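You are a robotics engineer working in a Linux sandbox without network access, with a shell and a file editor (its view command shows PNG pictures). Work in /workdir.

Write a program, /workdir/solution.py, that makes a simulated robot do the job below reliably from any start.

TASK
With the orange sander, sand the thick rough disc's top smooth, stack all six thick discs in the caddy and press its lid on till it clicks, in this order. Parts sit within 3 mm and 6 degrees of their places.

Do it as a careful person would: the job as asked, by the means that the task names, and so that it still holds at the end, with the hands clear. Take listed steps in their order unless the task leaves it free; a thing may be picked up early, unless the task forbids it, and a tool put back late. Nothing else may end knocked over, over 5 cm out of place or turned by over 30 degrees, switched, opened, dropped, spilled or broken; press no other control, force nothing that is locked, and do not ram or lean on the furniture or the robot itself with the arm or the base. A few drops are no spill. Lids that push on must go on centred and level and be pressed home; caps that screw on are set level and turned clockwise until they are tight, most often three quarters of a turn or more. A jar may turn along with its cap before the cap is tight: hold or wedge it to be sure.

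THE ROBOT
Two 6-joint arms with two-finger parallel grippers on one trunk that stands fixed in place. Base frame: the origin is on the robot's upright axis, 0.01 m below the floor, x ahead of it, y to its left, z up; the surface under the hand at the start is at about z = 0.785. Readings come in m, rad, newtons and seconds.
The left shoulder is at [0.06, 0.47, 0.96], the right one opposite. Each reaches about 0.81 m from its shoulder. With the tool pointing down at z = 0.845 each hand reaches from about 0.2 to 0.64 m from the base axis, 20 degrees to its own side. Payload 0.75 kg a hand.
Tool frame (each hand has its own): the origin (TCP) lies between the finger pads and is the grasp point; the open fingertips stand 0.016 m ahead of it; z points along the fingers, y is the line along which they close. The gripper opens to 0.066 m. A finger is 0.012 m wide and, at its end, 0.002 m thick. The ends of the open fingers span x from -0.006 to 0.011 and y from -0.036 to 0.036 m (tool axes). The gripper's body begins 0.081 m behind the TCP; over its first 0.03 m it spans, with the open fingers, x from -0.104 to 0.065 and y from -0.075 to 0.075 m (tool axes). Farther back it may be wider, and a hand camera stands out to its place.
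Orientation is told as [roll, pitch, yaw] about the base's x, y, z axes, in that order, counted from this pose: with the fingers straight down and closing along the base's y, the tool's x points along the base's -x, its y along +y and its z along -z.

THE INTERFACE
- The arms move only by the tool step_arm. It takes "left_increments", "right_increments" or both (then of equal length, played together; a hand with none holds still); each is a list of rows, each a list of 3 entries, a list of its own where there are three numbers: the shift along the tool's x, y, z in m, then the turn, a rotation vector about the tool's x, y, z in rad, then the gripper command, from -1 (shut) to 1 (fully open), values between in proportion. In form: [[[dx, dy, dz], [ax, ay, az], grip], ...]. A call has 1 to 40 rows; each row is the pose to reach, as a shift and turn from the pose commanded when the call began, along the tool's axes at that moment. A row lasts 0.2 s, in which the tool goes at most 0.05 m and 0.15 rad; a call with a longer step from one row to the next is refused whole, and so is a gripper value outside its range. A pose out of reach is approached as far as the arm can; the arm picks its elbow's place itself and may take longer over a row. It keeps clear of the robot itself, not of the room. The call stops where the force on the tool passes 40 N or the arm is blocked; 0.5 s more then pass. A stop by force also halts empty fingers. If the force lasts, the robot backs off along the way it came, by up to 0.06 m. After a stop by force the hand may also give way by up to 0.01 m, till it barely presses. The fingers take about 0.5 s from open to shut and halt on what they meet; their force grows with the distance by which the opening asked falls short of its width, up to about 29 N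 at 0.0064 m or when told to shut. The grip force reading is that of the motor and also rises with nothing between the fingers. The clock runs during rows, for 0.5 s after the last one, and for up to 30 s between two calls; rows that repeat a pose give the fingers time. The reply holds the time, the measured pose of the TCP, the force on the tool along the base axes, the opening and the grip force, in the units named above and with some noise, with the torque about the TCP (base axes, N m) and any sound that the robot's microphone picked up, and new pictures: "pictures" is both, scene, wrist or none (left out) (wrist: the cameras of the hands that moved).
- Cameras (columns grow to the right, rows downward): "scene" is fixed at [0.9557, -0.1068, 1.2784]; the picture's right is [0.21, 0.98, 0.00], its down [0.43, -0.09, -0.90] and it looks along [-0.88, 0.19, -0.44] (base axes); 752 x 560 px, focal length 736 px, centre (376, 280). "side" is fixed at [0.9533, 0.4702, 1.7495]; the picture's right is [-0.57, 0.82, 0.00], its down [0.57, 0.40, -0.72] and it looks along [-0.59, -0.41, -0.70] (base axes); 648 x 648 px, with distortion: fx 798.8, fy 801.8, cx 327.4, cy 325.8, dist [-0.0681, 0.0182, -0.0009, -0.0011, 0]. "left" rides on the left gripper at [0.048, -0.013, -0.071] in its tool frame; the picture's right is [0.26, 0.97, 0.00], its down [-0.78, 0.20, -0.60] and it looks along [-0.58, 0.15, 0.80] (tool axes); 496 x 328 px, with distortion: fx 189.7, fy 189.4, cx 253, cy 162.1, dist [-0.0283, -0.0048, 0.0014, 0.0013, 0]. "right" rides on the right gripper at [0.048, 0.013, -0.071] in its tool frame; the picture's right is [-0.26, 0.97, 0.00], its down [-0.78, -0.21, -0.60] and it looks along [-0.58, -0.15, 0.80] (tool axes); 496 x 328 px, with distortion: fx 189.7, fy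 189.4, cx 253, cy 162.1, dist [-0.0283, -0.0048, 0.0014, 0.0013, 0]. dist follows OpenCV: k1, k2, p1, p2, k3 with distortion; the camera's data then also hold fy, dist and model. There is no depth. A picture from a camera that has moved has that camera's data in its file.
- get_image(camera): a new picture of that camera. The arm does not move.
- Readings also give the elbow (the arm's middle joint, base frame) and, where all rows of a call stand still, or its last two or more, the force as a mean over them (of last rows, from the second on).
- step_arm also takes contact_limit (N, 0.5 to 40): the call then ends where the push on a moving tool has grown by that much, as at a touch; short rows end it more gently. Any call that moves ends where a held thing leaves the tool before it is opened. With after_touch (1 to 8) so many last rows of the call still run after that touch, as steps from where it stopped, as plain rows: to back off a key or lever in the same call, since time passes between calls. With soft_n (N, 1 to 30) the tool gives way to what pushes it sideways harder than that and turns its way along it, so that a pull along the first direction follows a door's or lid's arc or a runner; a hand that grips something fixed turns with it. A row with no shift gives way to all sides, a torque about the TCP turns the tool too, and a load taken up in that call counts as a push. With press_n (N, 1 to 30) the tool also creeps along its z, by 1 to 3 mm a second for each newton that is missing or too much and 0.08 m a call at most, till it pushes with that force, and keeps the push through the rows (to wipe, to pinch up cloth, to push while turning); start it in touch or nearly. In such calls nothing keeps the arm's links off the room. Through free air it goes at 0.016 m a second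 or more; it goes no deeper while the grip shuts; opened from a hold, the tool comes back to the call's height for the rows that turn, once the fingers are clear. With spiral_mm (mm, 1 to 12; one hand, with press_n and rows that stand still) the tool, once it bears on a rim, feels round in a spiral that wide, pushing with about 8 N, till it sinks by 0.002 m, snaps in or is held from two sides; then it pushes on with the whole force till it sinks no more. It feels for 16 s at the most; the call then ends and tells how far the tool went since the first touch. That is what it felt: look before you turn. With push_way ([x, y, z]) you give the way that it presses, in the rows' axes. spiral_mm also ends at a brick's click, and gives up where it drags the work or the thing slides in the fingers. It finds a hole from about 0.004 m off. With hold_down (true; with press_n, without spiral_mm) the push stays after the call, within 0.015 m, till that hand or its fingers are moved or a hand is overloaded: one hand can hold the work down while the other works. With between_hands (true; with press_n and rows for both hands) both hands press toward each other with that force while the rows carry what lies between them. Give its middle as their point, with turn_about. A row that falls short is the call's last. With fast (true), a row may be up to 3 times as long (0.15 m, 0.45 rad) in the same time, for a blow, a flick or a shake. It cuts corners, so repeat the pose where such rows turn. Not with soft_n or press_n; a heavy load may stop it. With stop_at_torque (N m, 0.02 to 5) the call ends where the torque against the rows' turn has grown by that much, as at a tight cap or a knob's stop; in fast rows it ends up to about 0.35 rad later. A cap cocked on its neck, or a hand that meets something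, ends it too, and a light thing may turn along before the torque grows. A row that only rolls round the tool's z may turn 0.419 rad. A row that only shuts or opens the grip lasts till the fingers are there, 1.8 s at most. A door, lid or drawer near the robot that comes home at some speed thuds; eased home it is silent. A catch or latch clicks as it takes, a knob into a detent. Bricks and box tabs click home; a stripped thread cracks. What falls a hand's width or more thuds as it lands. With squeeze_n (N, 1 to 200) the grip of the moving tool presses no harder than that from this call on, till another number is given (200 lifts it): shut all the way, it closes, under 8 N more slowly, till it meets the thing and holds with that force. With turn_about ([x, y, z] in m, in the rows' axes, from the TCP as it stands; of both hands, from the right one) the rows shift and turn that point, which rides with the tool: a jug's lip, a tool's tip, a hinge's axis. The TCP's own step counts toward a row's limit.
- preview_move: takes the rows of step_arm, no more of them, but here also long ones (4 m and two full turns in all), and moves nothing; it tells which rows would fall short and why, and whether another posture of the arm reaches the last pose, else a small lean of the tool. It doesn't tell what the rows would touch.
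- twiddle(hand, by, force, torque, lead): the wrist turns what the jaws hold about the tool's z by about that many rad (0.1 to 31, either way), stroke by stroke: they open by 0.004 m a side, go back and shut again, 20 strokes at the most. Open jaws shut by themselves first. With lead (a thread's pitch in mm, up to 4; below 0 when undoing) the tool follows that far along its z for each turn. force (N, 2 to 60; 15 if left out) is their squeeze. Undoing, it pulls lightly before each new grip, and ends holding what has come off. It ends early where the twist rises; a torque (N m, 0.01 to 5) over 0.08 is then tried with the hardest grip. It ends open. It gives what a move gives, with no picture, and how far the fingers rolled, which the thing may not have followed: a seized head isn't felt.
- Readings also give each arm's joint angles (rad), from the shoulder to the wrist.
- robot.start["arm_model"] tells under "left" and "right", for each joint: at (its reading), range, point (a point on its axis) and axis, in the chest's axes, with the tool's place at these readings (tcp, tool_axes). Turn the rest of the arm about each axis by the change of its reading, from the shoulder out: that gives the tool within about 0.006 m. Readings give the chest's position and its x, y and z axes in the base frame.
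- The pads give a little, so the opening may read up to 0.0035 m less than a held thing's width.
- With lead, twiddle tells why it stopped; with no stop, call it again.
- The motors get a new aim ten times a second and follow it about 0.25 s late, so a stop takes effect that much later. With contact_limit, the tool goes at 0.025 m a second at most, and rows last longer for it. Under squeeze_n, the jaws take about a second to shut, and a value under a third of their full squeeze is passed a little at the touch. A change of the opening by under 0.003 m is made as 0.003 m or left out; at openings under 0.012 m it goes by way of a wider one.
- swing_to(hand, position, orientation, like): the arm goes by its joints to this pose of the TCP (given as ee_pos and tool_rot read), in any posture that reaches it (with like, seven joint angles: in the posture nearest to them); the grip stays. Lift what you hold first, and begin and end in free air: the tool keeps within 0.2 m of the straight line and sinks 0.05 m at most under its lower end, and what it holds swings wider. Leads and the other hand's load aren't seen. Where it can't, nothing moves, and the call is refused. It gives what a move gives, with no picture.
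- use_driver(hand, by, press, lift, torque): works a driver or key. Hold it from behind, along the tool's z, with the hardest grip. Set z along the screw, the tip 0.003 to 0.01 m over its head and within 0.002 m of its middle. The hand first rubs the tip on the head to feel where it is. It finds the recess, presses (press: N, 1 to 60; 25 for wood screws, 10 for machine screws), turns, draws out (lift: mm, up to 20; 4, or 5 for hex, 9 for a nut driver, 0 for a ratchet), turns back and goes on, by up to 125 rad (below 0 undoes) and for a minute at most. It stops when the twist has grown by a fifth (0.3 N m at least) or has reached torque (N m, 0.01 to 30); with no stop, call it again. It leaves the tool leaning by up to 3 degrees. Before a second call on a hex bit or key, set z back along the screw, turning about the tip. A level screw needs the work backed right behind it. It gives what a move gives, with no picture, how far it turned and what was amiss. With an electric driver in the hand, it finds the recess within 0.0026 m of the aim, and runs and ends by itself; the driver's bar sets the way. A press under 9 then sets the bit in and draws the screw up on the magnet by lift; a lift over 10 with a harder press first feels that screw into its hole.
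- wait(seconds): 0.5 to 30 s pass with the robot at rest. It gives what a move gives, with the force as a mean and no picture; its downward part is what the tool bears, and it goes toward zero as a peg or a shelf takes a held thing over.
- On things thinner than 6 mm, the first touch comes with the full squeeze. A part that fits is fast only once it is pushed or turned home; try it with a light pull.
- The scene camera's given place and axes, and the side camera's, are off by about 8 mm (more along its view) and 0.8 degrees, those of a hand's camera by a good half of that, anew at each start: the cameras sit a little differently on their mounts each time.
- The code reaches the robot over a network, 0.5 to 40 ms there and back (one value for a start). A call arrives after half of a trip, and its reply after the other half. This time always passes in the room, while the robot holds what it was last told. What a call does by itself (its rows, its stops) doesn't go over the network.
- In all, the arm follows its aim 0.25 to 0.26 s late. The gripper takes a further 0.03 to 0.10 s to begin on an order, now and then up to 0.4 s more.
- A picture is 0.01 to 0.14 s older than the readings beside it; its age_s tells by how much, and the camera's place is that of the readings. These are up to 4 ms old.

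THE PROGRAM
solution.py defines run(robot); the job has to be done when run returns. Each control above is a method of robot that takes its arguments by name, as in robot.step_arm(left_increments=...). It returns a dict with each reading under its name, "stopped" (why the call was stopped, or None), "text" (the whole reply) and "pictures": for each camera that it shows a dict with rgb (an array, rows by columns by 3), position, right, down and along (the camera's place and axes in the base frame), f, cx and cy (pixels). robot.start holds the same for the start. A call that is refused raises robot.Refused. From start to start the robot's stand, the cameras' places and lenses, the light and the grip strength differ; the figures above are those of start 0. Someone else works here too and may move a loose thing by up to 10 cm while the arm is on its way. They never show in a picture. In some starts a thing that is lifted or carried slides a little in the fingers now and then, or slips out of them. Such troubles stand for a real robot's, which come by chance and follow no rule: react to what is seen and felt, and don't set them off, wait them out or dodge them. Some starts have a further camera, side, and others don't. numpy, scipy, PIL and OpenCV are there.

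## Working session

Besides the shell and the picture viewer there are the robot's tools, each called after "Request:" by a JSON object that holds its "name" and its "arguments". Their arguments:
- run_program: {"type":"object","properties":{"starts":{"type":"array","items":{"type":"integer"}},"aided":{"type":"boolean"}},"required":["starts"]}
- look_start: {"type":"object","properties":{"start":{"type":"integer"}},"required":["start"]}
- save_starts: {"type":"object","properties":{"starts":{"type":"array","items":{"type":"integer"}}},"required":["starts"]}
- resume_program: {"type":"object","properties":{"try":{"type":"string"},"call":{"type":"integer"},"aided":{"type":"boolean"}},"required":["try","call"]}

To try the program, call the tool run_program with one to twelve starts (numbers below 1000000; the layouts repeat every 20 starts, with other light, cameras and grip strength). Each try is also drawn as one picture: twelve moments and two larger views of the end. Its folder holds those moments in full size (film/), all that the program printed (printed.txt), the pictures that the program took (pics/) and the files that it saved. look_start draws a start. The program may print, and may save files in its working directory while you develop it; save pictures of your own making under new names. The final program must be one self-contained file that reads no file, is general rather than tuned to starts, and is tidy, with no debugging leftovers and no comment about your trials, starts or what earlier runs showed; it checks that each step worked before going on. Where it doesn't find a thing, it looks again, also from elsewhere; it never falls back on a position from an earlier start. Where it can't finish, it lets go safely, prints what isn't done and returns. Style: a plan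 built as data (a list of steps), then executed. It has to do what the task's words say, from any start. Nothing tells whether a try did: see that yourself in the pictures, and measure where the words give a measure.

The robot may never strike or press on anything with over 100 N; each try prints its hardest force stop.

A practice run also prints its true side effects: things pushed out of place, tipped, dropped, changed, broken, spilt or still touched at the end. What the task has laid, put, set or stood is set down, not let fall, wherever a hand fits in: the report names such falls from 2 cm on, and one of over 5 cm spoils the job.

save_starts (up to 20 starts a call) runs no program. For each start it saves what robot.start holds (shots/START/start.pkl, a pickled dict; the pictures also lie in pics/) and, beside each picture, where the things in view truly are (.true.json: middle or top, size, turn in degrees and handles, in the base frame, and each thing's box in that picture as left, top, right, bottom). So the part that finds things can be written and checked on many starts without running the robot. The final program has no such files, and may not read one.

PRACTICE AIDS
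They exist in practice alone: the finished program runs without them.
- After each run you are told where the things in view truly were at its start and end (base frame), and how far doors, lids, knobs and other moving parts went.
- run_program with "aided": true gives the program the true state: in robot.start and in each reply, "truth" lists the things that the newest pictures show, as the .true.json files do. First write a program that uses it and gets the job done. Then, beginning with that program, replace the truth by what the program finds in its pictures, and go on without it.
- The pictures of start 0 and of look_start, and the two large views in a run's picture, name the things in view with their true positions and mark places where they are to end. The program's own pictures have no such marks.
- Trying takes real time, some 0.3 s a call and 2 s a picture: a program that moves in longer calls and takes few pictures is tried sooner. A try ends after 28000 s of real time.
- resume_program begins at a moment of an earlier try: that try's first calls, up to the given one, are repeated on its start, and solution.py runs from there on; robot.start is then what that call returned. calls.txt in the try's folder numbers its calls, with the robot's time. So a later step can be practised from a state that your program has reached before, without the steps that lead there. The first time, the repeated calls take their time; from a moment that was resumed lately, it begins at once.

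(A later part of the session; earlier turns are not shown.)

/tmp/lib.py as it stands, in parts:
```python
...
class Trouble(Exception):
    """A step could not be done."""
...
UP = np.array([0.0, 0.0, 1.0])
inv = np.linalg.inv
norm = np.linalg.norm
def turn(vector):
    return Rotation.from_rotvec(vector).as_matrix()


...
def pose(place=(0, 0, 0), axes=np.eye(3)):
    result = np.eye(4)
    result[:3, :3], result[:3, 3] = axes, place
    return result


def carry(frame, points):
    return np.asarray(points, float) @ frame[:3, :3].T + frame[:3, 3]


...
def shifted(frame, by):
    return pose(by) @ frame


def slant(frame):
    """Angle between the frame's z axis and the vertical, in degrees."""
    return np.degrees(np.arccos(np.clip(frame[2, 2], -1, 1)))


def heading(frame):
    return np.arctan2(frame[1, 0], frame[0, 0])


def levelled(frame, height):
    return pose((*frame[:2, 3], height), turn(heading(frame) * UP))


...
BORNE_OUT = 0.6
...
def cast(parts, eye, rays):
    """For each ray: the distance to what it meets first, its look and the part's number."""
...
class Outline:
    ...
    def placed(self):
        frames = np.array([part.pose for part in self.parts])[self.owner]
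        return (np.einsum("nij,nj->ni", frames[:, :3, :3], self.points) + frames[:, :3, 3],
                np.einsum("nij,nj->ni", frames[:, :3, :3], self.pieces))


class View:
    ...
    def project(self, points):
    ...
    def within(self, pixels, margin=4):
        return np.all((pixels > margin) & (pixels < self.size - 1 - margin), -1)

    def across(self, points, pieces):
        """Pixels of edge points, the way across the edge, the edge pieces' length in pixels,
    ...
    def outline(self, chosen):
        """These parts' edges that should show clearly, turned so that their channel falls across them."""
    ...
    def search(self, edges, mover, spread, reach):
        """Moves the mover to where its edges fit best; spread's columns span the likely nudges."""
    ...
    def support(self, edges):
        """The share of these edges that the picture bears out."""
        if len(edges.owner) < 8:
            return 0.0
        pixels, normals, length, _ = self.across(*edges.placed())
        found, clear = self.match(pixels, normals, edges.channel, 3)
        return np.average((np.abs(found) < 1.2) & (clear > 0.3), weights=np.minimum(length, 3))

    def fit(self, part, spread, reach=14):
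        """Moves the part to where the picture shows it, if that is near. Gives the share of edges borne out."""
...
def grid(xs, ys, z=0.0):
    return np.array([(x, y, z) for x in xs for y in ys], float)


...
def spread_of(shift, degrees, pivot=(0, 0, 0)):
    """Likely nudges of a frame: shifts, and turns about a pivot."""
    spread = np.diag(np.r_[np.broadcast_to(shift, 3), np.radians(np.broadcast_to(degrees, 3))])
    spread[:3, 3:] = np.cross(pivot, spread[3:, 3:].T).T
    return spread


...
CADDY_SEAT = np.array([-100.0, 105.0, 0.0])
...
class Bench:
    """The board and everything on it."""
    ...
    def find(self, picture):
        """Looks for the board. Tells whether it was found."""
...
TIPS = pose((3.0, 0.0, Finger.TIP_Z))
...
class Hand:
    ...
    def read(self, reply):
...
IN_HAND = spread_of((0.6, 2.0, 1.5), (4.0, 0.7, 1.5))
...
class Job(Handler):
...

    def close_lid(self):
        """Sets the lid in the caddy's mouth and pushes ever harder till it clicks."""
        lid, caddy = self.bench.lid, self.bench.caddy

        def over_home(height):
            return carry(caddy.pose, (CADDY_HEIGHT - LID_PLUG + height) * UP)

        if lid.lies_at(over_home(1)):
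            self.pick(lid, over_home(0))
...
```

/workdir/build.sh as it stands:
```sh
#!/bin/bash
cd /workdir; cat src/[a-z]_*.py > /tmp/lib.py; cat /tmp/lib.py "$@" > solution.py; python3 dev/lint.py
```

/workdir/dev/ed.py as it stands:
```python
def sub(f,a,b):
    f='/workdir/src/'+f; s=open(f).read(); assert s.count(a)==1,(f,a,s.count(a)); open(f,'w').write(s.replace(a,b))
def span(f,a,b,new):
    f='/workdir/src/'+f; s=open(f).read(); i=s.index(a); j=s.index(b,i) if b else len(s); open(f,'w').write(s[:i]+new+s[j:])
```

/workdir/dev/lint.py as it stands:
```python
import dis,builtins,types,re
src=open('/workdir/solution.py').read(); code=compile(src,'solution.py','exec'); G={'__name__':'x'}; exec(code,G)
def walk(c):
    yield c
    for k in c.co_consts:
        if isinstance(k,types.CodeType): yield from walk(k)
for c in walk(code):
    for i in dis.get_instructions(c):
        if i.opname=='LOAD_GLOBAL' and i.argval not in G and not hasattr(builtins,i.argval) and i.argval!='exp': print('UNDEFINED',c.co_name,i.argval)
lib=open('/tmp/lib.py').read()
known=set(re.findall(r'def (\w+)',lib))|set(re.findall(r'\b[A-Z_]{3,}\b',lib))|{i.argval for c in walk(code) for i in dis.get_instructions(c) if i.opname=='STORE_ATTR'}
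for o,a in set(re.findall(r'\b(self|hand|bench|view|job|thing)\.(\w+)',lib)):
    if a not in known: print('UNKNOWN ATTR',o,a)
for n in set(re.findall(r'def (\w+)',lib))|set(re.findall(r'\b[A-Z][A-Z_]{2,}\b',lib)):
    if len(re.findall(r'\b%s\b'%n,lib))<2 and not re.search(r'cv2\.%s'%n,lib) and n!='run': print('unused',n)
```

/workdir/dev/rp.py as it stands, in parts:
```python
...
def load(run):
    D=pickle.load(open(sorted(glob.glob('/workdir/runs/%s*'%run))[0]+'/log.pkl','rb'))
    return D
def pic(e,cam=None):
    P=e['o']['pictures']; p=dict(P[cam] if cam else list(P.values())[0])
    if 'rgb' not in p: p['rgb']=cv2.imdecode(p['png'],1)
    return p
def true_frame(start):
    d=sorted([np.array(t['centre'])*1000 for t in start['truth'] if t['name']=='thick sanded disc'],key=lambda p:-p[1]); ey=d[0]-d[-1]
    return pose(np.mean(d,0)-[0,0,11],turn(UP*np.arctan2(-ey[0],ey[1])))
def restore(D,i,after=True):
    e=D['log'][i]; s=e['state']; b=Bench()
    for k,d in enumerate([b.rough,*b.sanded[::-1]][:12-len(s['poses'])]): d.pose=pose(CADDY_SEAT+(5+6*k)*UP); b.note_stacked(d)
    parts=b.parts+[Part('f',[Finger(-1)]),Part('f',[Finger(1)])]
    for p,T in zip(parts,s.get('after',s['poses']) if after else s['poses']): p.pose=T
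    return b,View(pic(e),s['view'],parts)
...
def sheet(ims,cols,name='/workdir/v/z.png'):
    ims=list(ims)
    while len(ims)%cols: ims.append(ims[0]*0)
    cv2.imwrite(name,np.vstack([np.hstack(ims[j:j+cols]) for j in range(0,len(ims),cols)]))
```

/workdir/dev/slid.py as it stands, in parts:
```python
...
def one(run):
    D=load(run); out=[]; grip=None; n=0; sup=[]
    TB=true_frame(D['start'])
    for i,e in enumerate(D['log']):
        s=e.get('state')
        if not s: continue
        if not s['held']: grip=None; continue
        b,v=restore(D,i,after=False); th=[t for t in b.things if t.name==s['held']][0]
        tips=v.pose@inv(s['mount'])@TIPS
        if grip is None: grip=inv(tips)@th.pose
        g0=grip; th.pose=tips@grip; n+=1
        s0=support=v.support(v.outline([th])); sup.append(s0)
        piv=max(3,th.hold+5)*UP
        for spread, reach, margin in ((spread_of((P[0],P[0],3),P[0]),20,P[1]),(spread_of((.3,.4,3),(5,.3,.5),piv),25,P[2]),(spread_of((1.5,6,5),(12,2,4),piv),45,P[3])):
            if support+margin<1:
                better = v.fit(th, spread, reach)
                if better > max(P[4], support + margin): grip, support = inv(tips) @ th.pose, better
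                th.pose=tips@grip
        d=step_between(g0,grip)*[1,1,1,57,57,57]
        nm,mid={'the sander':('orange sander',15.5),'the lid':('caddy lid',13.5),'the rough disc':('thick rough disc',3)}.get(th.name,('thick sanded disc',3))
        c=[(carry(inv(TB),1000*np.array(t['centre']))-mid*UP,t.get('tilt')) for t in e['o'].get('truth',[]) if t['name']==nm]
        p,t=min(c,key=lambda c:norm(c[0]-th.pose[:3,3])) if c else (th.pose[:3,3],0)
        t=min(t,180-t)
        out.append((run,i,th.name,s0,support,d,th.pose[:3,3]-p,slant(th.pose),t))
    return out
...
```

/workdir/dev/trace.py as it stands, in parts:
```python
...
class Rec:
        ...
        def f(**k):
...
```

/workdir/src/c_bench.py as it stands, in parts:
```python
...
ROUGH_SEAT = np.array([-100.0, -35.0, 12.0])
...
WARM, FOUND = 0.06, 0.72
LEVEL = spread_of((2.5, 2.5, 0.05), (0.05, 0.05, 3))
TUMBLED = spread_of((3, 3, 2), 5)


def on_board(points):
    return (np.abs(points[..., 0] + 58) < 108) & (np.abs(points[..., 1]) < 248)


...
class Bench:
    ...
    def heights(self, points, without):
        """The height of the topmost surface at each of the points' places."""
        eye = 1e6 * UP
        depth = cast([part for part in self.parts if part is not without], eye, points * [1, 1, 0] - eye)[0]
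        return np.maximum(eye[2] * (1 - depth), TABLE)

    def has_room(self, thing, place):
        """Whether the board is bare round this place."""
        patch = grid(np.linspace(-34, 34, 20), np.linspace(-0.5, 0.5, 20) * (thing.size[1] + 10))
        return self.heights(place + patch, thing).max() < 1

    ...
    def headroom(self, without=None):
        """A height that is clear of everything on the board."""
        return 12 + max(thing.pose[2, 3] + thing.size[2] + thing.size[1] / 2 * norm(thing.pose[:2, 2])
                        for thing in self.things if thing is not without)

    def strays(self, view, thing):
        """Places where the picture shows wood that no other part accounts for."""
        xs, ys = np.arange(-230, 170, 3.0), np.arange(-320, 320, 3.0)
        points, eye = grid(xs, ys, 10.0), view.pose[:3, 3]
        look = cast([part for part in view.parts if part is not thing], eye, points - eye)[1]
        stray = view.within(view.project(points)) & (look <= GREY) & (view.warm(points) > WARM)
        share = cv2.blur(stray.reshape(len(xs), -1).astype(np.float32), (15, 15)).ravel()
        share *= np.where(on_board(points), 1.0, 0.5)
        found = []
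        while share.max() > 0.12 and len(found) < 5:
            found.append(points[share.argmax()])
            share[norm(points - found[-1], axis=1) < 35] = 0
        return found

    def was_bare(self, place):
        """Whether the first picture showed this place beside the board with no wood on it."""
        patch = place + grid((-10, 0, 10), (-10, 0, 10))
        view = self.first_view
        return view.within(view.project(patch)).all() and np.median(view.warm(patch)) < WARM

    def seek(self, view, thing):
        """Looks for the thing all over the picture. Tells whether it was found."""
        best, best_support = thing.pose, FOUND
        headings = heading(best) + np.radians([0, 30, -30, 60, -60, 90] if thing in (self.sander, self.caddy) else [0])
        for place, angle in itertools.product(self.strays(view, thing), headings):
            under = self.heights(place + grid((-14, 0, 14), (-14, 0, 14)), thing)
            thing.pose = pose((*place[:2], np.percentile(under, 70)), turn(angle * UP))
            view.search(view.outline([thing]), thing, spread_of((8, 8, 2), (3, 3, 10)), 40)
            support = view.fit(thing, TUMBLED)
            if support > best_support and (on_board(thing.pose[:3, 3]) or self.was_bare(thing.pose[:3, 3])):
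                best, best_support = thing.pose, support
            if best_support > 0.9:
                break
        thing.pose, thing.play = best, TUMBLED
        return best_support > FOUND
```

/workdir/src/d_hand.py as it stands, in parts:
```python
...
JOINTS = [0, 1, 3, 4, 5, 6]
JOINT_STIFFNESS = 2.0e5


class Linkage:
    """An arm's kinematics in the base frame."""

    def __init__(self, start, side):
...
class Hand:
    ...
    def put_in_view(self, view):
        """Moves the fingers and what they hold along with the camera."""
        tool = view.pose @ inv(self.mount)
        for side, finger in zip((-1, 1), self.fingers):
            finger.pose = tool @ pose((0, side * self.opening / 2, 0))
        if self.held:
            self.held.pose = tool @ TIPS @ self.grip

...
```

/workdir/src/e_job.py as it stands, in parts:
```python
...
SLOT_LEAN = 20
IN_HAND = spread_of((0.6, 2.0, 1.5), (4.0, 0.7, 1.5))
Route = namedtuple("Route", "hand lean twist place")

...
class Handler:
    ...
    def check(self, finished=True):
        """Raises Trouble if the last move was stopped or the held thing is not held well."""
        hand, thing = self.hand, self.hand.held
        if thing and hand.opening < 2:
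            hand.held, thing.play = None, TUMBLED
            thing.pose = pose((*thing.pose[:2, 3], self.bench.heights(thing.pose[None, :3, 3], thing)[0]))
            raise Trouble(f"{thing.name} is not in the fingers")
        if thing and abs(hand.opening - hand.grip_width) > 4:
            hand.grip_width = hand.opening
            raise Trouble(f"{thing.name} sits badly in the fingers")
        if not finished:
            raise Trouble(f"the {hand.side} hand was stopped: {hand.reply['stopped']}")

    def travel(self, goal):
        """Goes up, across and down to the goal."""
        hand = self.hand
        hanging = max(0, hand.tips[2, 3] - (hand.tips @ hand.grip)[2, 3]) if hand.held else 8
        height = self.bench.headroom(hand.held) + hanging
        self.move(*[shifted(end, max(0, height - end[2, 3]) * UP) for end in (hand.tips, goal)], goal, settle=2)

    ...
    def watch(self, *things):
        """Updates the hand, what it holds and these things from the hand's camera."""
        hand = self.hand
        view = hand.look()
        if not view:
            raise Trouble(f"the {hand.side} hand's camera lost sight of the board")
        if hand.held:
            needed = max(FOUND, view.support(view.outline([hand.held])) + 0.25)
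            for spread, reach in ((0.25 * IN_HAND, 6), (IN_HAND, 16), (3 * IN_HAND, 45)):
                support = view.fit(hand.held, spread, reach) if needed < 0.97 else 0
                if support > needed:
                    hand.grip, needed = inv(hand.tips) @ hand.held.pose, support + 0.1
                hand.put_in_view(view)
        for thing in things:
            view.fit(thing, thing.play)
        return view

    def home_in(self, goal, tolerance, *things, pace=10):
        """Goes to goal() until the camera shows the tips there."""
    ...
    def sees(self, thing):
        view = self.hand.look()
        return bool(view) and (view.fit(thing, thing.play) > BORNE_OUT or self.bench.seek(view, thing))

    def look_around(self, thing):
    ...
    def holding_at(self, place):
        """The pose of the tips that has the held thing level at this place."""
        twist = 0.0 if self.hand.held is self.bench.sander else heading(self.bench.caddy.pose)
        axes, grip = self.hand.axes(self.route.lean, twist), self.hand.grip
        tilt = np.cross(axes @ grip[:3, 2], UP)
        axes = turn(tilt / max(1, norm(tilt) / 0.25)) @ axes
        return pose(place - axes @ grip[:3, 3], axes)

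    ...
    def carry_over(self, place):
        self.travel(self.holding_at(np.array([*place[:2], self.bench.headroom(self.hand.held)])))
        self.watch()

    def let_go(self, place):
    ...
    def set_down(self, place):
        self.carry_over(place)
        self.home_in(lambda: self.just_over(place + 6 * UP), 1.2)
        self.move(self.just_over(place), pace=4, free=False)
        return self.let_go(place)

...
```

View /workdir/v/z.png

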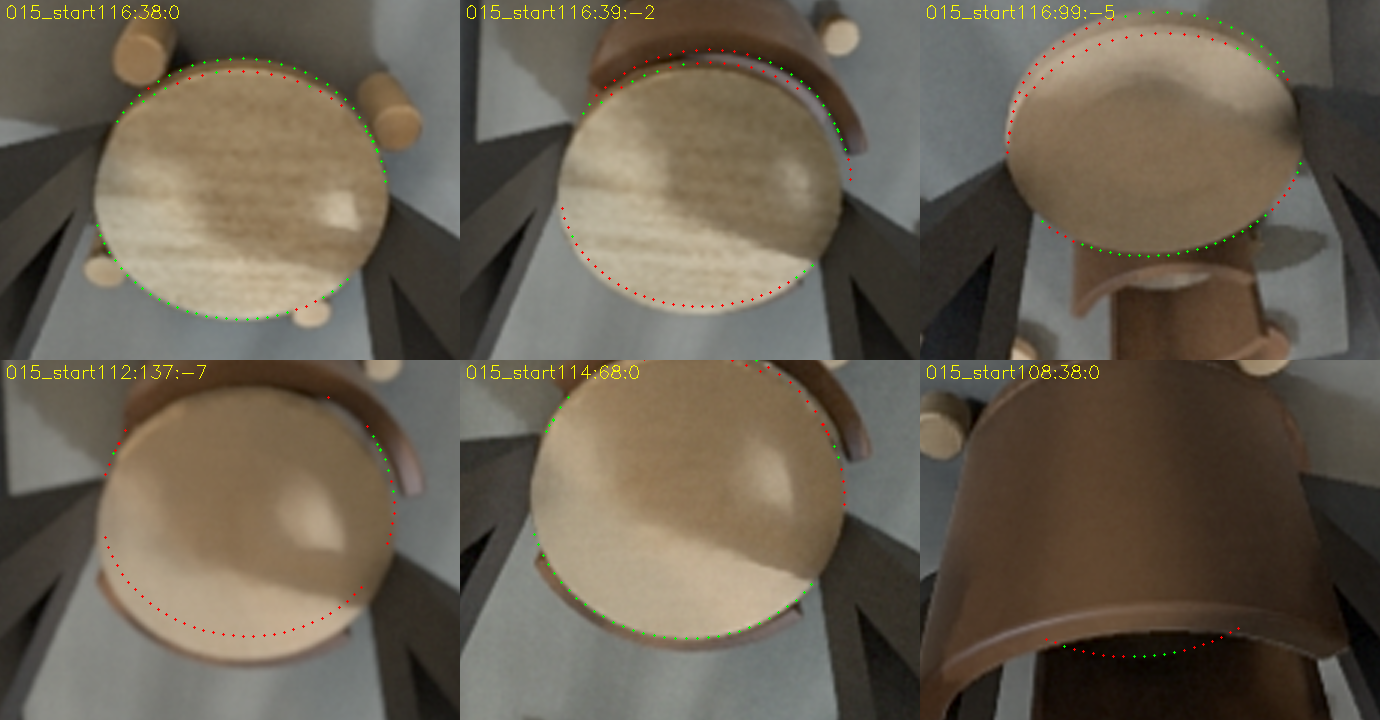

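```bash
cd /workdir/dev && cat > /tmp/s.py <<'EOF'
from rp import *
D=load('015_start116'); ims=[]
b=Bench(); p=pic(D['log'][2]); b.find(p); v=b.first_view
c=v.project(np.array([[-100,-110,10.]]))[0].astype(int)
ims.append(cv2.resize(p['rgb'][c[1]-55:c[1]+55,c[0]-110:c[0]+110,::-1],(660,330),interpolation=cv2.INTER_CUBIC))
for i in (7,30,33):
    ims.append(cv2.resize(pic(D['log'][i])['rgb'][40:288,:,::-1],(660,330),interpolation=cv2.INTER_CUBIC))
sheet(ims,2)
print([t for t in D['start']['truth'] if t['name'] in('orange sander','thick rough disc')])
EOF
PYTHONPATH=. python3 /tmp/s.py
```

```text
Traceback (most recent call last):
  File "/tmp/s.py", line 1, in <module>
    from rp import *
  File "/workdir/dev/rp.py", line 2, in <module>
    from lib import *
  File "/tmp/lib.py", line 4, in <module>
    import cv2
ModuleNotFoundError: No module named 'cv2'
```

View /workdir/v/z.png

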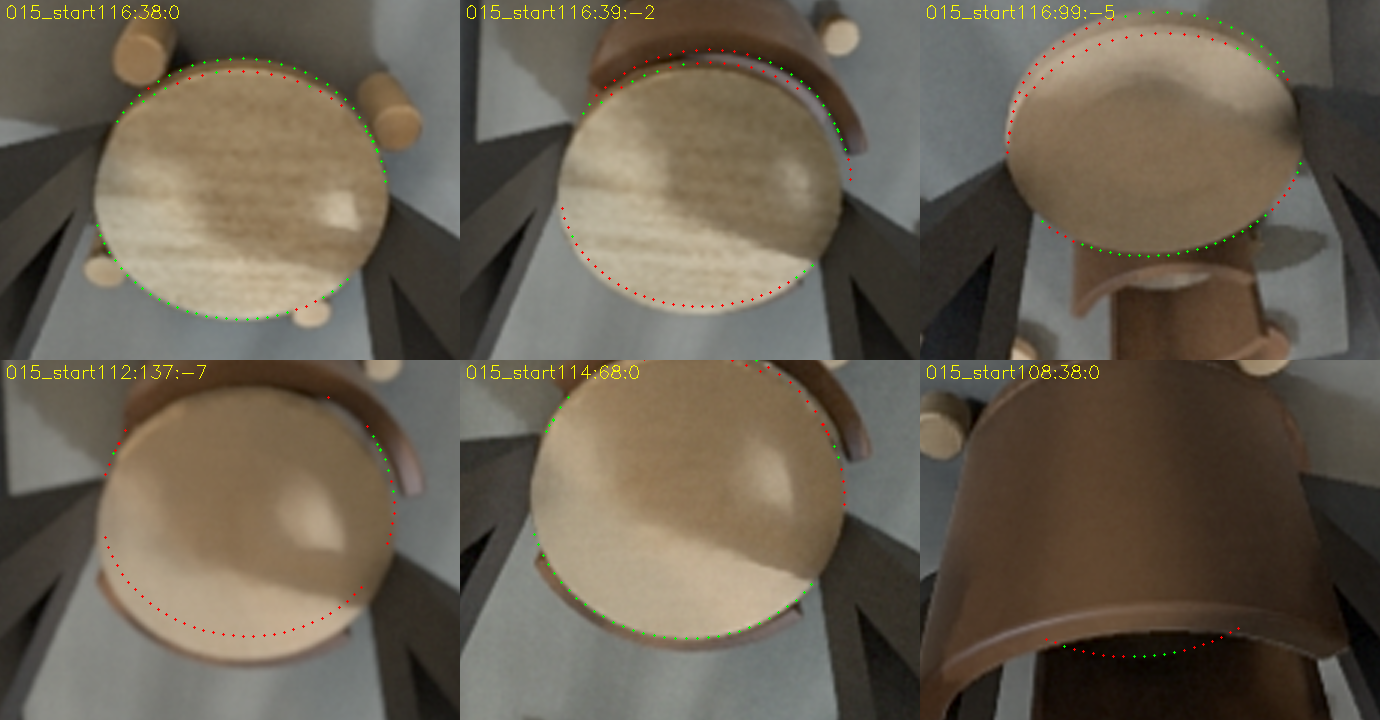

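```bash
cd /workdir/dev && python3 - < /tmp/s.py
```

```text
Traceback (most recent call last):
  File "<stdin>", line 7, in <module>
  File "/workdir/dev/rp.py", line 8, in pic
    P=e['o']['pictures']; p=dict(P[cam] if cam else list(P.values())[0])
                                                    ~~~~~~~~~~~~~~~~^^^
IndexError: list index out of range
```

View /workdir/v/z.png

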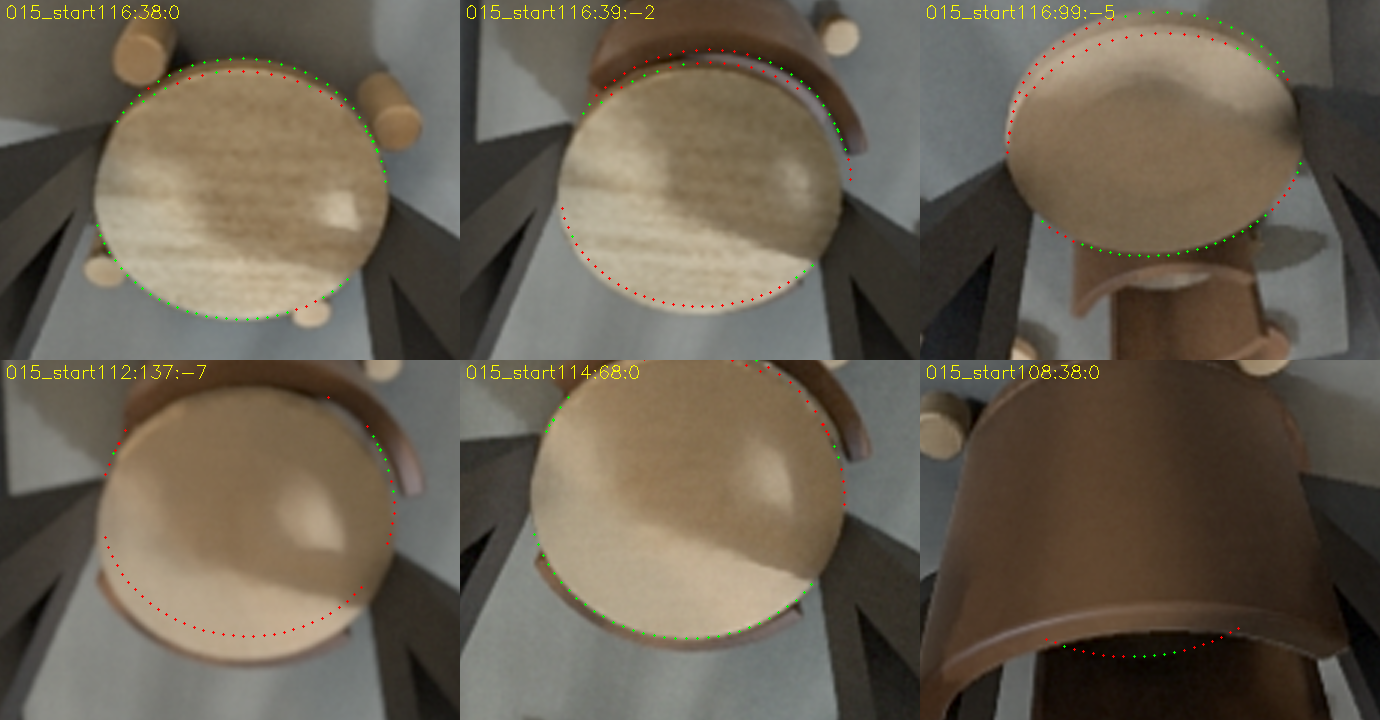

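```bash
cd /workdir/dev && sed -i 's/(7,30,33)/(8,13,35)/' /tmp/s.py && python3 - < /tmp/s.py
```

```text
[{'name': 'orange sander', 'centre': [0.337, -0.147, 0.805], 'size': [0.085, 0.052, 0.031], 'yaw': -94.0, 'tilt': 0, 'foot_top_z': [0.789, 0.82]}, {'name': 'thick rough disc', 'centre': [0.347, -0.007, 0.804], 'size': [0.05, 0.05, 0.006], 'yaw': -94.0, 'tilt': 180, 'foot_top_z': [0.801, 0.807]}]
```

View /workdir/v/z.png

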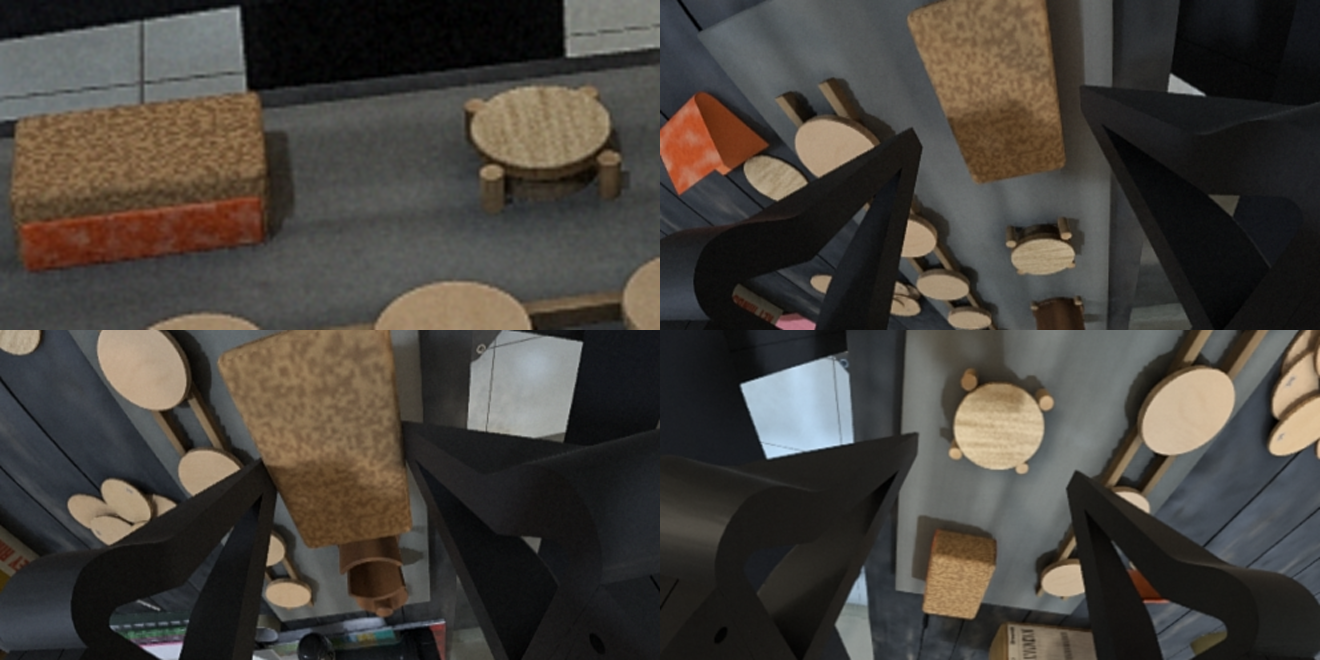

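```bash
cd /workdir/dev && cat > slid.py <<'EOF'
import sys,os; from rp import *
from multiprocessing import Pool
S=spread_of
def variants(piv): return dict(
  none=[],
  now=[(.25*IN_HAND,6,.25,.72),(IN_HAND,16,.25,.72),(3*IN_HAND,45,.25,.72)],
  st1=[(S((.15,.15,3),.15),20,.06,.6),(S((.3,.4,3),(5,.3,.5),piv),25,.2,.66),(S((1.5,6,5),(12,2,4),piv),45,.25,.72)],
  st2=[(S((.3,.15,3),.15),20,.03,.6),(S((.3,.3,3),(5,.3,.5),piv),25,.3,.72),(S((1.5,6,5),(12,2,4),piv),45,.4,.75)],
  st3=[(S((.3,.05,3),.05),20,.0,.55),(S((.3,.1,3),(5,.3,.5),piv),25,.3,.72),(S((1.5,6,5),(12,2,4),piv),45,.4,.75)],
  st4=[(S((.3,.05,3),.05),20,.1,.55),(S((.3,.1,3),(5,.3,.5),piv),25,.3,.66),(S((1.5,6,5),(12,2,4),piv),45,.4,.75)],
)
import lib; lib.BORNE_OUT=.5
def one(run):
    D=load(run); out=[]; G={}
    TB=true_frame(D['start'])
    for i,e in enumerate(D['log']):
        s=e.get('state')
        if not s: continue
        if not s['held']: G={}; last=i; continue
        if 'disc' not in s['held']: continue
        if not G:
            b,v=restore(D,last); th=[t for t in b.things if t.name==s['held']][0]; tips=v.pose@inv(s['mount'])@TIPS
            a=tips[:3,1]@th.pose[:3,:3]; g=inv(tips)@th.pose@pose(axes=turn(np.arctan2(a[1],a[0])*UP)); G={k:g for k in variants(UP)}
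        b,v=restore(D,i); th=[t for t in b.things if t.name==s['held']][0]
        tips=v.pose@inv(s['mount'])@TIPS
        if tips[2,3]<38 and 'stack/move'==e['tag']: continue
        T=lambda nm,mid:[(carry(inv(TB),1000*np.array(t['centre']))-mid*UP,t.get('tilt')) for t in e['o'].get('truth',[]) if t['name']==nm]
        c=T('thick rough disc' if 'rough' in th.name else 'thick sanded disc',3); cad=T('disc caddy',24)
        for k,stages in variants(3*UP).items():
            th.pose=tips@G[k]; support=v.support(v.outline([th]))
            for spread,reach,margin,least in stages:
                if support+margin<1:
                    better=v.fit(th,spread,reach)
                    if better>max(least,support+margin): G[k],support=inv(tips)@th.pose,better
                    th.pose=tips@G[k]
            if c and cad and e['tag']=='stack/home_in/move':
                p,t=min(c,key=lambda c:norm(c[0]-th.pose[:3,3]))
                out.append((k,run,i,th.pose[:3,3]-p-(b.caddy.pose[:3,3]-cad[0][0])*[1,1,0],slant(th.pose)-min(t,180-t),support))
    return out
runs=[r.split('/')[-1] for a in sys.argv[1:] for r in sorted(glob.glob('/workdir/runs/%s*'%a))]
R=sum(Pool(2).map(one,runs),[])
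for k in variants(UP):
    Q=[r for r in R if r[0]==k]; pc=lambda f:np.percentile([f(r) for r in Q],[50,90,97,100])
    print(k,len(Q),'xy',pc(lambda r:norm(r[3][:2])),'z',pc(lambda r:abs(r[3][2])),'slant',pc(lambda r:abs(r[4])))
    if k==os.environ.get('V'):
        for r in Q:
            if norm(r[3][:2])>1.9 or abs(r[3][2])>1.9 or abs(r[4])>3: print('   ',*r[1:4],'%.1f %.2f'%r[4:])
EOF
export OMP_NUM_THREADS=1; time V=st3 python3 slid.py 015 013 012 | sed 's/  */ /g'
```

```text
none 424 xy [0.57 1.03 1.34 2.14] z [0.45 1.05 1.67 7.11] slant [0.32 0.88 2.56 9.56]
now 424 xy [0.58 1.08 1.52 2.55] z [0.47 1.11 1.69 2.71] slant [0.35 1.23 2.89 4.62]
st1 424 xy [0.56 1.07 1.43 2.8 ] z [0.47 1.19 1.71 3.02] slant [0.4 1.63 2.96 8.75]
st2 424 xy [0.56 1.02 1.3 2.48] z [0.45 1.05 1.49 3.03] slant [0.32 0.89 1.73 9.45]
st3 424 xy [0.57 1.02 1.34 2.49] z [0.43 1.01 1.46 3.49] slant [0.32 0.9 2.8 9.55]
 015_start112 140 [-0.18 0.47 3.12] -8.7 0.62
 015_start112 141 [ 0.5 -0.41 2.91] 7.3 0.51
 012_start4 83 [-0.46 -2.45 2.08] 8.0 0.69
 012_start4 84 [ 0.01 -0.6 2.09] 2.5 0.59
 012_start4 85 [-0.02 0.05 2.48] 8.8 0.52
 012_start4 86 [-0.08 -0.75 2.2 ] 9.5 0.54
 012_start4 87 [-0.12 -0.25 3.49] 9.6 0.58
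 012_start7 99 [-0.56 -0.18 -0.87] -3.3 0.72
 012_start7 229 [-0.77 0.73 -0.45] -5.2 0.78
 012_start7 230 [-0.44 1.03 0.5 ] -4.3 0.72
 012_start7 231 [-0.88 0.84 0.4 ] -4.6 0.76
 012_start7 232 [0.26 1.14 0.05] -4.7 0.75
 012_start7 233 [ 0.71 -0.14 -0.27] -4.1 0.74
st4 424 xy [0.57 1.03 1.34 2.49] z [0.46 1.05 1.6 3.15] slant [0.32 0.9 2.8 9.55]
real	0m41.699s
user	1m11.845s
sys	0m0.931s
```

```bash
cd /workdir/dev && python3 - <<'EOF'
s=open('slid.py').read()
i=s.index("  none=[]"); j=s.index(")\nimport lib")
s=s[:i]+'''  st2=[(S((.3,.15,3),.15),20,.03,.6),(S((.3,.3,3),(5,.3,.5),piv),25,.33,.6),(S((1.5,6,5),(12,2,4),piv),45,.5,.75)],
  st3=[(S((.3,.15,3),.15),30,.03,.6),(S((.3,.5,3),(5,.3,.5),piv),30,.36,.6),(S((1.5,6,5),(12,2,4),piv),30,.5,.6)],
  st4=[(S((.3,.15,3),.15),30,.03,.6),(S((.3,.7,3),(5,.3,.5)),30,.33,.6),(S((1.5,6,5),(12,2,4)),30,.5,.6)],
'''+s[j:]
s=s.replace("lib.BORNE_OUT=.5","lib.BORNE_OUT=.6").replace("support=v.support(v.outline([th]))","s0=support=v.support(v.outline([th])); need=0").replace("if support+margin<1:","need=max(need,s0+margin,least)\n                if need<1:").replace("if better>max(least,support+margin): G[k],support=inv(tips)@th.pose,better","if better>need: G[k],support,need=inv(tips)@th.pose,better,better+.1")
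open('slid.py','w').write(s)
EOF
export OMP_NUM_THREADS=1; V=st4 python3 slid.py 015 013 012 | sed 's/  */ /g'
```

```text
st2 424 xy [0.56 1.02 1.3 2.83] z [0.45 1.01 1.24 1.7 ] slant [0.32 0.87 1.18 2.88]
st3 424 xy [0.56 1.02 1.3 2.77] z [0.45 1.01 1.26 1.7 ] slant [0.32 0.87 1.44 5.92]
st4 424 xy [0.56 1.02 1.4 2.55] z [0.44 1.02 1.28 1.7 ] slant [0.32 0.88 1.47 7.27]
 012_start4 83 [-0.5 -2.5 -0.19] -0.1 0.92
 012_start7 229 [-0.69 0.49 -1.24] -7.3 0.82
 012_start7 230 [-0.36 0.81 -0.29] -6.3 0.78
 012_start7 231 [-0.86 0.58 -0.38] -5.2 0.82
 012_start7 232 [ 0.19 0.87 -0.75] -4.7 0.82
```

```bash
cd /workdir/dev && cat > /tmp/e.py <<'EOF'
from ed import *
span('e_job.py','            needed = max(FOUND','        for thing in things:\n            view.fit','''            hand.note_slide(view)
''')
sub('e_job.py','IN_HAND = spread_of((0.6, 2.0, 1.5), (4.0, 0.7, 1.5))\n','')
sub('d_hand.py','JOINT_STIFFNESS = 2.0e5\n','''JOINT_STIFFNESS = 2.0e5
Slide = namedtuple("Slide", "shift degrees pixels least_gain least_support")
SLIDES = [Slide((0.3, 0.15, 3), 0.15, 20, 0.03, BORNE_OUT),
          Slide((0.3, 0.3, 3), (5, 0.3, 0.5), 25, 0.33, BORNE_OUT),
          Slide((1.5, 6, 5), (12, 2, 4), 45, 0.5, FOUND)]
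''')
s=open('/workdir/src/d_hand.py').read().rstrip('\n')
open('/workdir/src/d_hand.py','w').write(s+'''

    def note_slide(self, view):
        """Notes where the held thing now sits in the fingers. The odder a shift, the more clearly it has to show."""
        thing = self.held
        before, needed = view.support(view.outline([thing])), 0.0
        for slide in SLIDES:
            needed = max(needed, before + slide.least_gain, slide.least_support)
            spread = spread_of(slide.shift, slide.degrees, pivot=(thing.hold + 6) * UP)
            support = view.fit(thing, spread, slide.pixels) if needed < 1 else 0.0
            if support > needed:
                self.grip, needed = inv(self.tips) @ thing.pose, support + 0.1
            self.put_in_view(view)


''')
span('c_bench.py','    def seek(self',None,'''    def seek(self, view, thing):
        """Looks for the thing all over the picture, rather level than askew. Tells whether it was found."""
        best, best_merit = (thing.pose, thing.play), FOUND
        turns = np.radians([0, 30, -30, 60, -60, 90] if thing in (self.sander, self.caddy) else [0])
        for place, angle in itertools.product(self.strays(view, thing), heading(thing.pose) + turns):
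            thing.pose = pose((*place[:2], self.ground(place, thing)), turn(angle * UP))
            view.search(view.outline([thing]), thing, spread_of((8, 8, 2), (3, 3, 10)), 40)
            for play, bonus in ((TUMBLED, 0.0), (LEVEL, 0.08)):
                merit = view.fit(thing, play) + bonus
                if merit > best_merit and (on_board(thing.pose[:3, 3]) or self.was_bare(thing.pose[:3, 3])):
                    best, best_merit = (thing.pose, play), merit
                thing.pose = levelled(thing.pose, self.ground(thing.pose[:3, 3], thing))
            if best_merit > 0.92:
                break
        thing.pose, thing.play = best
        return best_merit > FOUND

    def survey(self, view, held):
        """Seeks those things near the camera that are plainly no longer where they were."""
        for thing in self.things:
            if thing is not held and norm(thing.pose[:2, 3] - view.pose[:2, 3]) < 220:
                edges = view.outline([thing])
                if len(edges.owner) > 50 and view.support(edges) < 0.3:
                    self.seek(view, thing)


''')
sub('c_bench.py','''    def has_room(self''','''    def ground(self, place, thing):
        """The height of the surface on which the thing would lie at this place."""
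        return np.percentile(self.heights(place + grid((-14, 0, 14), (-14, 0, 14)), thing), 70)

    def has_room(self''')
sub('e_job.py','''        self.travel(self.holding_at(np.array([*place[:2], self.bench.headroom(self.hand.held)])))
        self.watch()
''','''        self.travel(self.holding_at(np.array([*place[:2], self.bench.headroom(self.hand.held)])))
        self.bench.survey(self.watch(), self.hand.held)
''')
sub('e_job.py','''        return bool(view) and (view.fit(thing, thing.play) > BORNE_OUT or self.bench.seek(view, thing))
''','''        if not view:
            return False
        seen = view.fit(thing, thing.play) > BORNE_OUT or self.bench.seek(view, thing)
        self.bench.survey(view, self.hand.held)
        return seen
''')
sub('e_job.py','''        self.carry_over(place)
        self.home_in(''','''        self.carry_over(place)
        if not self.bench.has_room(self.hand.held, place):
            raise Trouble(f"something is in the way of {self.hand.held.name}")
        self.home_in(''')
sub('e_job.py','''thing.pose = pose((*thing.pose[:2, 3], self.bench.heights(thing.pose[None, :3, 3], thing)[0]))''','''thing.pose = levelled(hand.tips @ hand.grip, self.bench.ground(hand.tips[:3, 3], thing))''')
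EOF
python3 - < /tmp/e.py; cd .. && ./build.sh dev/trace.py; cd dev; cat > sv.py <<'EOF'
from rp import *
from multiprocessing import Pool
import time
def one(run):
    D=load(run); out=[]; S=[]
    for i,e in enumerate(D['log']):
        s=e.get('state')
        if not s or not any(k in e['tag'] for k in('carry_over','approach/travel','let_go')): continue
        b,v=restore(D,i); b.first_view=v
        held=([t for t in b.things if t.name==s['held']]+[None])[0]
        seek=b.seek
        def sk(v,t):
            p=t.pose[:3,3]; r=seek(v,t); out.append('%s:%d %s %s %s>%s %s'%(run,i,t.name,r,p.round(),t.pose[:3,3].round(1),t.play is LEVEL))
        b.seek=sk; b.survey(v,held)
    return out
runs=[r.split('/')[-1] for a in sys.argv[1:] for r in sorted(glob.glob('/workdir/runs/%s*'%a))]
print('\n'.join(sum(Pool(2).map(one,runs),[])[:40]))
EOF
python3 sv.py 015 013
```

```text
(no output)
```

```bash
cd /workdir/dev && cat > sk.py <<'EOF'
from rp import *
from multiprocessing import Pool
def one(run):
    D=load(run); out=[]; rng=np.random.default_rng(1)
    b0=Bench(); b0.find(pic(D['log'][2]))
    for i,e in enumerate(D['log']):
        s=e.get('state')
        if not s or not any(k in e['tag'] for k in('approach/travel','let_go')): continue
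        b,v=restore(D,i); b.first_view=b0.first_view
        tips=(v.pose@inv(s['mount'])@TIPS)[:3,3]
        th=min([t for t in b.things if t is not b.caddy],key=lambda t:norm((t.pose[:3,3]-tips)*[1,1,.1]))
        if 'close_lid' in e['tag'] and 'approach' in e['tag'] and rng.random()<.5: th=b.caddy
        p=th.pose; a=rng.uniform(0,6.3); th.pose=shifted(p,rng.uniform(20,90)*np.array([np.cos(a),np.sin(a),0]))
        r=b.seek(v,th); out.append((run,i,th.name,r,th.pose[:3,3]-p[:3,3],th.play is LEVEL,p[:3,3]))
    return out
runs=[r.split('/')[-1] for a in sys.argv[1:] for r in sorted(glob.glob('/workdir/runs/%s*'%a))]
R=sum(Pool(2).map(one,runs),[])
for nm,f in (('in caddy',lambda r:norm(r[6][:2]-CADDY_SEAT[:2])<8 and 'disc' in r[2]),('others',lambda r:not(norm(r[6][:2]-CADDY_SEAT[:2])<8 and 'disc' in r[2]))):
    Q=[r for r in R if f(r)]; bad=[r for r in Q if not r[3] or norm(r[4])>2 or not r[5]]; print(nm,len(Q),'bad',len(bad),'notfound',sum(not r[3] for r in Q))
    for r in bad[:8]: print('  ',*r)
EOF
python3 sk.py 015 | sed 's/  */ /g'
```

```text
in caddy 48 bad 48 notfound 46
 015_start105 38 the rough disc False [ 23.41 -42.64 0. ] True [-99.93 105.08 4.97]
 015_start105 49 sanded disc 5 False [ 2. -57.64 0. ] True [-100.79 104.73 10.99]
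 015_start105 60 sanded disc 4 False [-17.22 48.79 0. ] True [-99.39 106.04 16.97]
 015_start105 74 sanded disc 3 False [10.93 36.77 0. ] True [-99.85 106.15 22.99]
 015_start105 88 sanded disc 2 False [-88.33 7.52 0. ] True [-100.53 105.81 29. ]
 015_start105 108 sanded disc 1 False [-37.98 -10.43 0. ] True [-99.33 106.2 34.99]
 015_start108 40 the rough disc False [ 23.41 -42.64 0. ] True [-100.13 105.42 5.01]
 015_start108 51 sanded disc 5 False [ 2. -57.64 0. ] True [-99.92 105.94 11. ]
others 99 bad 18 notfound 14
 015_start105 131 the lid False [47.43 42.44 0. ] True [-99.63 105.47 42. ]
 015_start108 7 the sander True [ 0.59 -0.13 0.44] False [-100.31 -174.95 0. ]
 015_start108 125 the lid False [47.43 42.44 0. ] True [-99.7 105.07 42. ]
 015_start109 38 the rough disc False [-19.04 45.83 0. ] True [-100.13 -34.64 12. ]
 015_start109 157 the lid False [47.43 42.44 0. ] True [-99.83 104.75 42. ]
 015_start112 34 the rough disc False [-19.04 45.83 0. ] True [-99.99 -34.74 12. ]
 015_start112 162 the caddy True [ 99.3 -358.49 -7.55] True [-99.55 105.11 -0.01]
 015_start112 183 the lid False [-31.66 -21.38 0. ] True [-99.46 105.2 42. ]
```

```bash
cd /workdir/dev && cat > /tmp/e.py <<'EOF'
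from ed import *
sub('c_bench.py','''        for place, angle in itertools.product(self.strays(view, thing), heading(thing.pose) + turns):
''','''        places = [*self.strays(view, thing), thing.pose[:3, 3], self.caddy.pose[:3, 3], ROUGH_SEAT]
        for place, angle in itertools.product(places, heading(thing.pose) + turns):
''')
sub('c_bench.py','''(on_board(thing.pose[:3, 3]) or self.was_bare(thing.pose[:3, 3])):''','''self.is_credible(view, thing):''')
sub('c_bench.py','''    def seek(self''','''    def is_credible(self, view, thing):
        """Whether the thing shows well enough at its pose, is not sunk into anything and is not one of the table's own."""
        place = thing.pose[:3, 3]
        return (view.across(*view.outline([thing]).placed())[2].sum() > 70
                and place[2] > self.ground(place, thing, percentile=0) - 3
                and (on_board(place) or self.was_bare(place)))

    def seek(self''')
sub('c_bench.py','def ground(self, place, thing):','def ground(self, place, thing, percentile=70):')
sub('c_bench.py','thing), 70)','thing), percentile)')
EOF
python3 - < /tmp/e.py; cd .. && ./build.sh dev/trace.py; cd dev; time python3 sk.py 015 013 | sed 's/  */ /g'
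```

```text
in caddy 84 bad 6 notfound 1
 015_start109 133 sanded disc 1 True [ 0.07 -0.24 -0.1 ] False [-99.3 104.53 34.99]
 013_start11 118 sanded disc 4 True [ 94.59 -22.56 -2.99] True [-99.88 104.03 16.89]
 013_start13 132 sanded disc 2 True [ 0.19 -0.63 -0.24] False [-99.72 105.18 28.99]
 013_start18 123 sanded disc 4 False [46.59 74.53 0. ] True [-100.96 106.02 16.93]
 013_start18 146 sanded disc 1 True [ 0.42 -1.14 -0.8 ] False [-99.9 105.03 34.89]
 013_start3 119 sanded disc 1 True [ 0.09 -0.62 -0.31] False [-101.06 105.24 35.03]
others 177 bad 18 notfound 3
 015_start108 7 the sander True [ 0.59 -0.13 0.44] False [-100.31 -174.95 0. ]
 015_start117 7 the sander True [-0.05 -0.61 1.09] False [-100.21 -175.02 0. ]
 015_start117 175 the lid True [ 0.32 -0.24 -0.57] False [-100.81 105.14 42. ]
 015_start119 26 the sander True [ 0.3 -0.84 1.34] False [-100.58 -175.37 0. ]
 015_start119 147 the lid True [0.05 0.56 0.28] False [-99.97 105.01 42. ]
 013_start11 7 the sander True [-0.67 -1.59 1.54] False [ -87.08 -117.59 2.09]
 013_start11 8 the sander True [ 0.23 -0.02 -0.49] False [ -86.65 -116.39 1.49]
 013_start11 33 the sander True [ 0.67 -1.14 1.54] False [-100.93 -176.31 0. ]
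real	1m12.800s
user	2m22.383s
sys	0m0.672s
```

```bash
cd /workdir/dev && cat > /tmp/e.py <<'EOF'
from ed import *
span('c_bench.py','    def is_credible','        turns = np.radians','''    def is_credible(self, view, thing, known_edges):
        """Whether the thing shows edges of its own, is not sunk into anything and was not on the table all along."""
        place = thing.pose[:3, 3]
        pixels, _, length, _ = view.across(*view.outline([thing]).placed())
        return (length[np.all(norm(pixels[:, None] - known_edges, axis=2) > 2.5, 1)].sum() > 50
                and place[2] > self.ground(place, thing, percentile=0) - 3
                and (on_board(place) or self.was_bare(place)))

    def seek(self, view, thing):
        """Looks for the thing all over the picture, rather level than askew. Tells whether it was found."""
        best, best_merit = (thing.pose, thing.play), FOUND
''')
sub('c_bench.py','''        places = [*self.strays(view, thing), thing.pose[:3, 3], self.caddy.pose[:3, 3], ROUGH_SEAT]
        for place, angle in itertools.product(places, heading(thing.pose) + turns):
''','''        likely_places, headings = [thing.pose[:3, 3], self.caddy.pose[:3, 3], ROUGH_SEAT], heading(thing.pose) + turns
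        thing.pose = OUT_OF_SIGHT
        known_edges = view.project(view.outline(self.parts).placed()[0])
        for place, angle in itertools.product(self.strays(view) + likely_places, headings):
''')
sub('c_bench.py','self.is_credible(view, thing):','self.is_credible(view, thing, known_edges):')
sub('c_bench.py','def strays(self, view, thing):','def strays(self, view):')
sub('c_bench.py','that no other part accounts','that no part accounts')
sub('c_bench.py','cast([part for part in view.parts if part is not thing], eye','cast(view.parts, eye')
sub('c_bench.py','TUMBLED = spread_of((3, 3, 2), 5)\n','TUMBLED = spread_of((3, 3, 2), 5)\nOUT_OF_SIGHT = pose(1e4 * UP)\n')
EOF
python3 - < /tmp/e.py; cd .. && ./build.sh dev/trace.py; cd dev; sed -i 's/ or not r\[5\]\]/]/; s/norm(r\[4\])>2 */norm(r[4])>3/' sk.py; time python3 sk.py 015 013 | sed 's/  */ /g'
```

```text
in caddy 84 bad 2 notfound 2
 013_start18 81 sanded disc 5 False [32.02 36.05 0. ] True [-99.91 105.69 10.95]
 013_start18 123 sanded disc 4 False [46.59 74.53 0. ] True [-100.96 106.02 16.93]
others 177 bad 5 notfound 4
 013_start11 153 the caddy True [ 89.77 -343.31 2.28] False [-100.02 104.49 -0.12]
 013_start13 150 the caddy False [55.29 -9.64 0. ] True [-100.16 105.16 -0.01]
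 013_start18 147 the caddy False [59.95 24.84 0. ] True [-99.85 104.84 -0.11]
 013_start3 120 the caddy False [55.29 -9.64 0. ] True [-100.44 105.42 0.03]
 013_start7 126 the caddy False [55.29 -9.64 0. ] True [-99.33 105.17 0.03]
real	1m16.414s
user	2m28.632s
sys	0m0.607s
```

```bash
cd /workdir/dev && cat > /tmp/e.py <<'EOF'
from ed import *
sub('c_bench.py','def strays(self, view):','def strays(self, view, height):')
sub('c_bench.py','grid(xs, ys, 10.0)','grid(xs, ys, height)')
sub('c_bench.py','self.strays(view) +','self.strays(view, 6 + thing.size[2] / 2) +')
sub('c_bench.py','''        stray = view.within(view.project(points)) & (look''','''        steep = norm(points - eye, axis=1) < 2.4 * eye[2]
        stray = steep & view.within(view.project(points)) & (look''')
EOF
python3 - < /tmp/e.py; cd .. && ./build.sh dev/trace.py; cd dev; python3 sk.py 013 | sed 's/  */ /g'
```

```text
in caddy 36 bad 2 notfound 2
 013_start18 81 sanded disc 5 False [32.02 36.05 0. ] True [-99.91 105.69 10.95]
 013_start18 123 sanded disc 4 False [46.59 74.53 0. ] True [-100.96 106.02 16.93]
others 78 bad 7 notfound 6
 013_start10 156 sanded disc 2 False [55.24 14.07 0. ] True [-0.02 79.95 8. ]
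 013_start11 7 the sander True [ 0.84 2.8 -2.69] True [ -87.08 -117.59 2.09]
 013_start11 153 the caddy False [59.95 24.84 0. ] True [-100.02 104.49 -0.12]
 013_start13 150 the caddy False [55.29 -9.64 0. ] True [-100.16 105.16 -0.01]
 013_start18 147 the caddy False [59.95 24.84 0. ] True [-99.85 104.84 -0.11]
 013_start3 120 the caddy False [55.29 -9.64 0. ] True [-100.44 105.42 0.03]
 013_start7 126 the caddy False [55.29 -9.64 0. ] True [-99.33 105.17 0.03]
```

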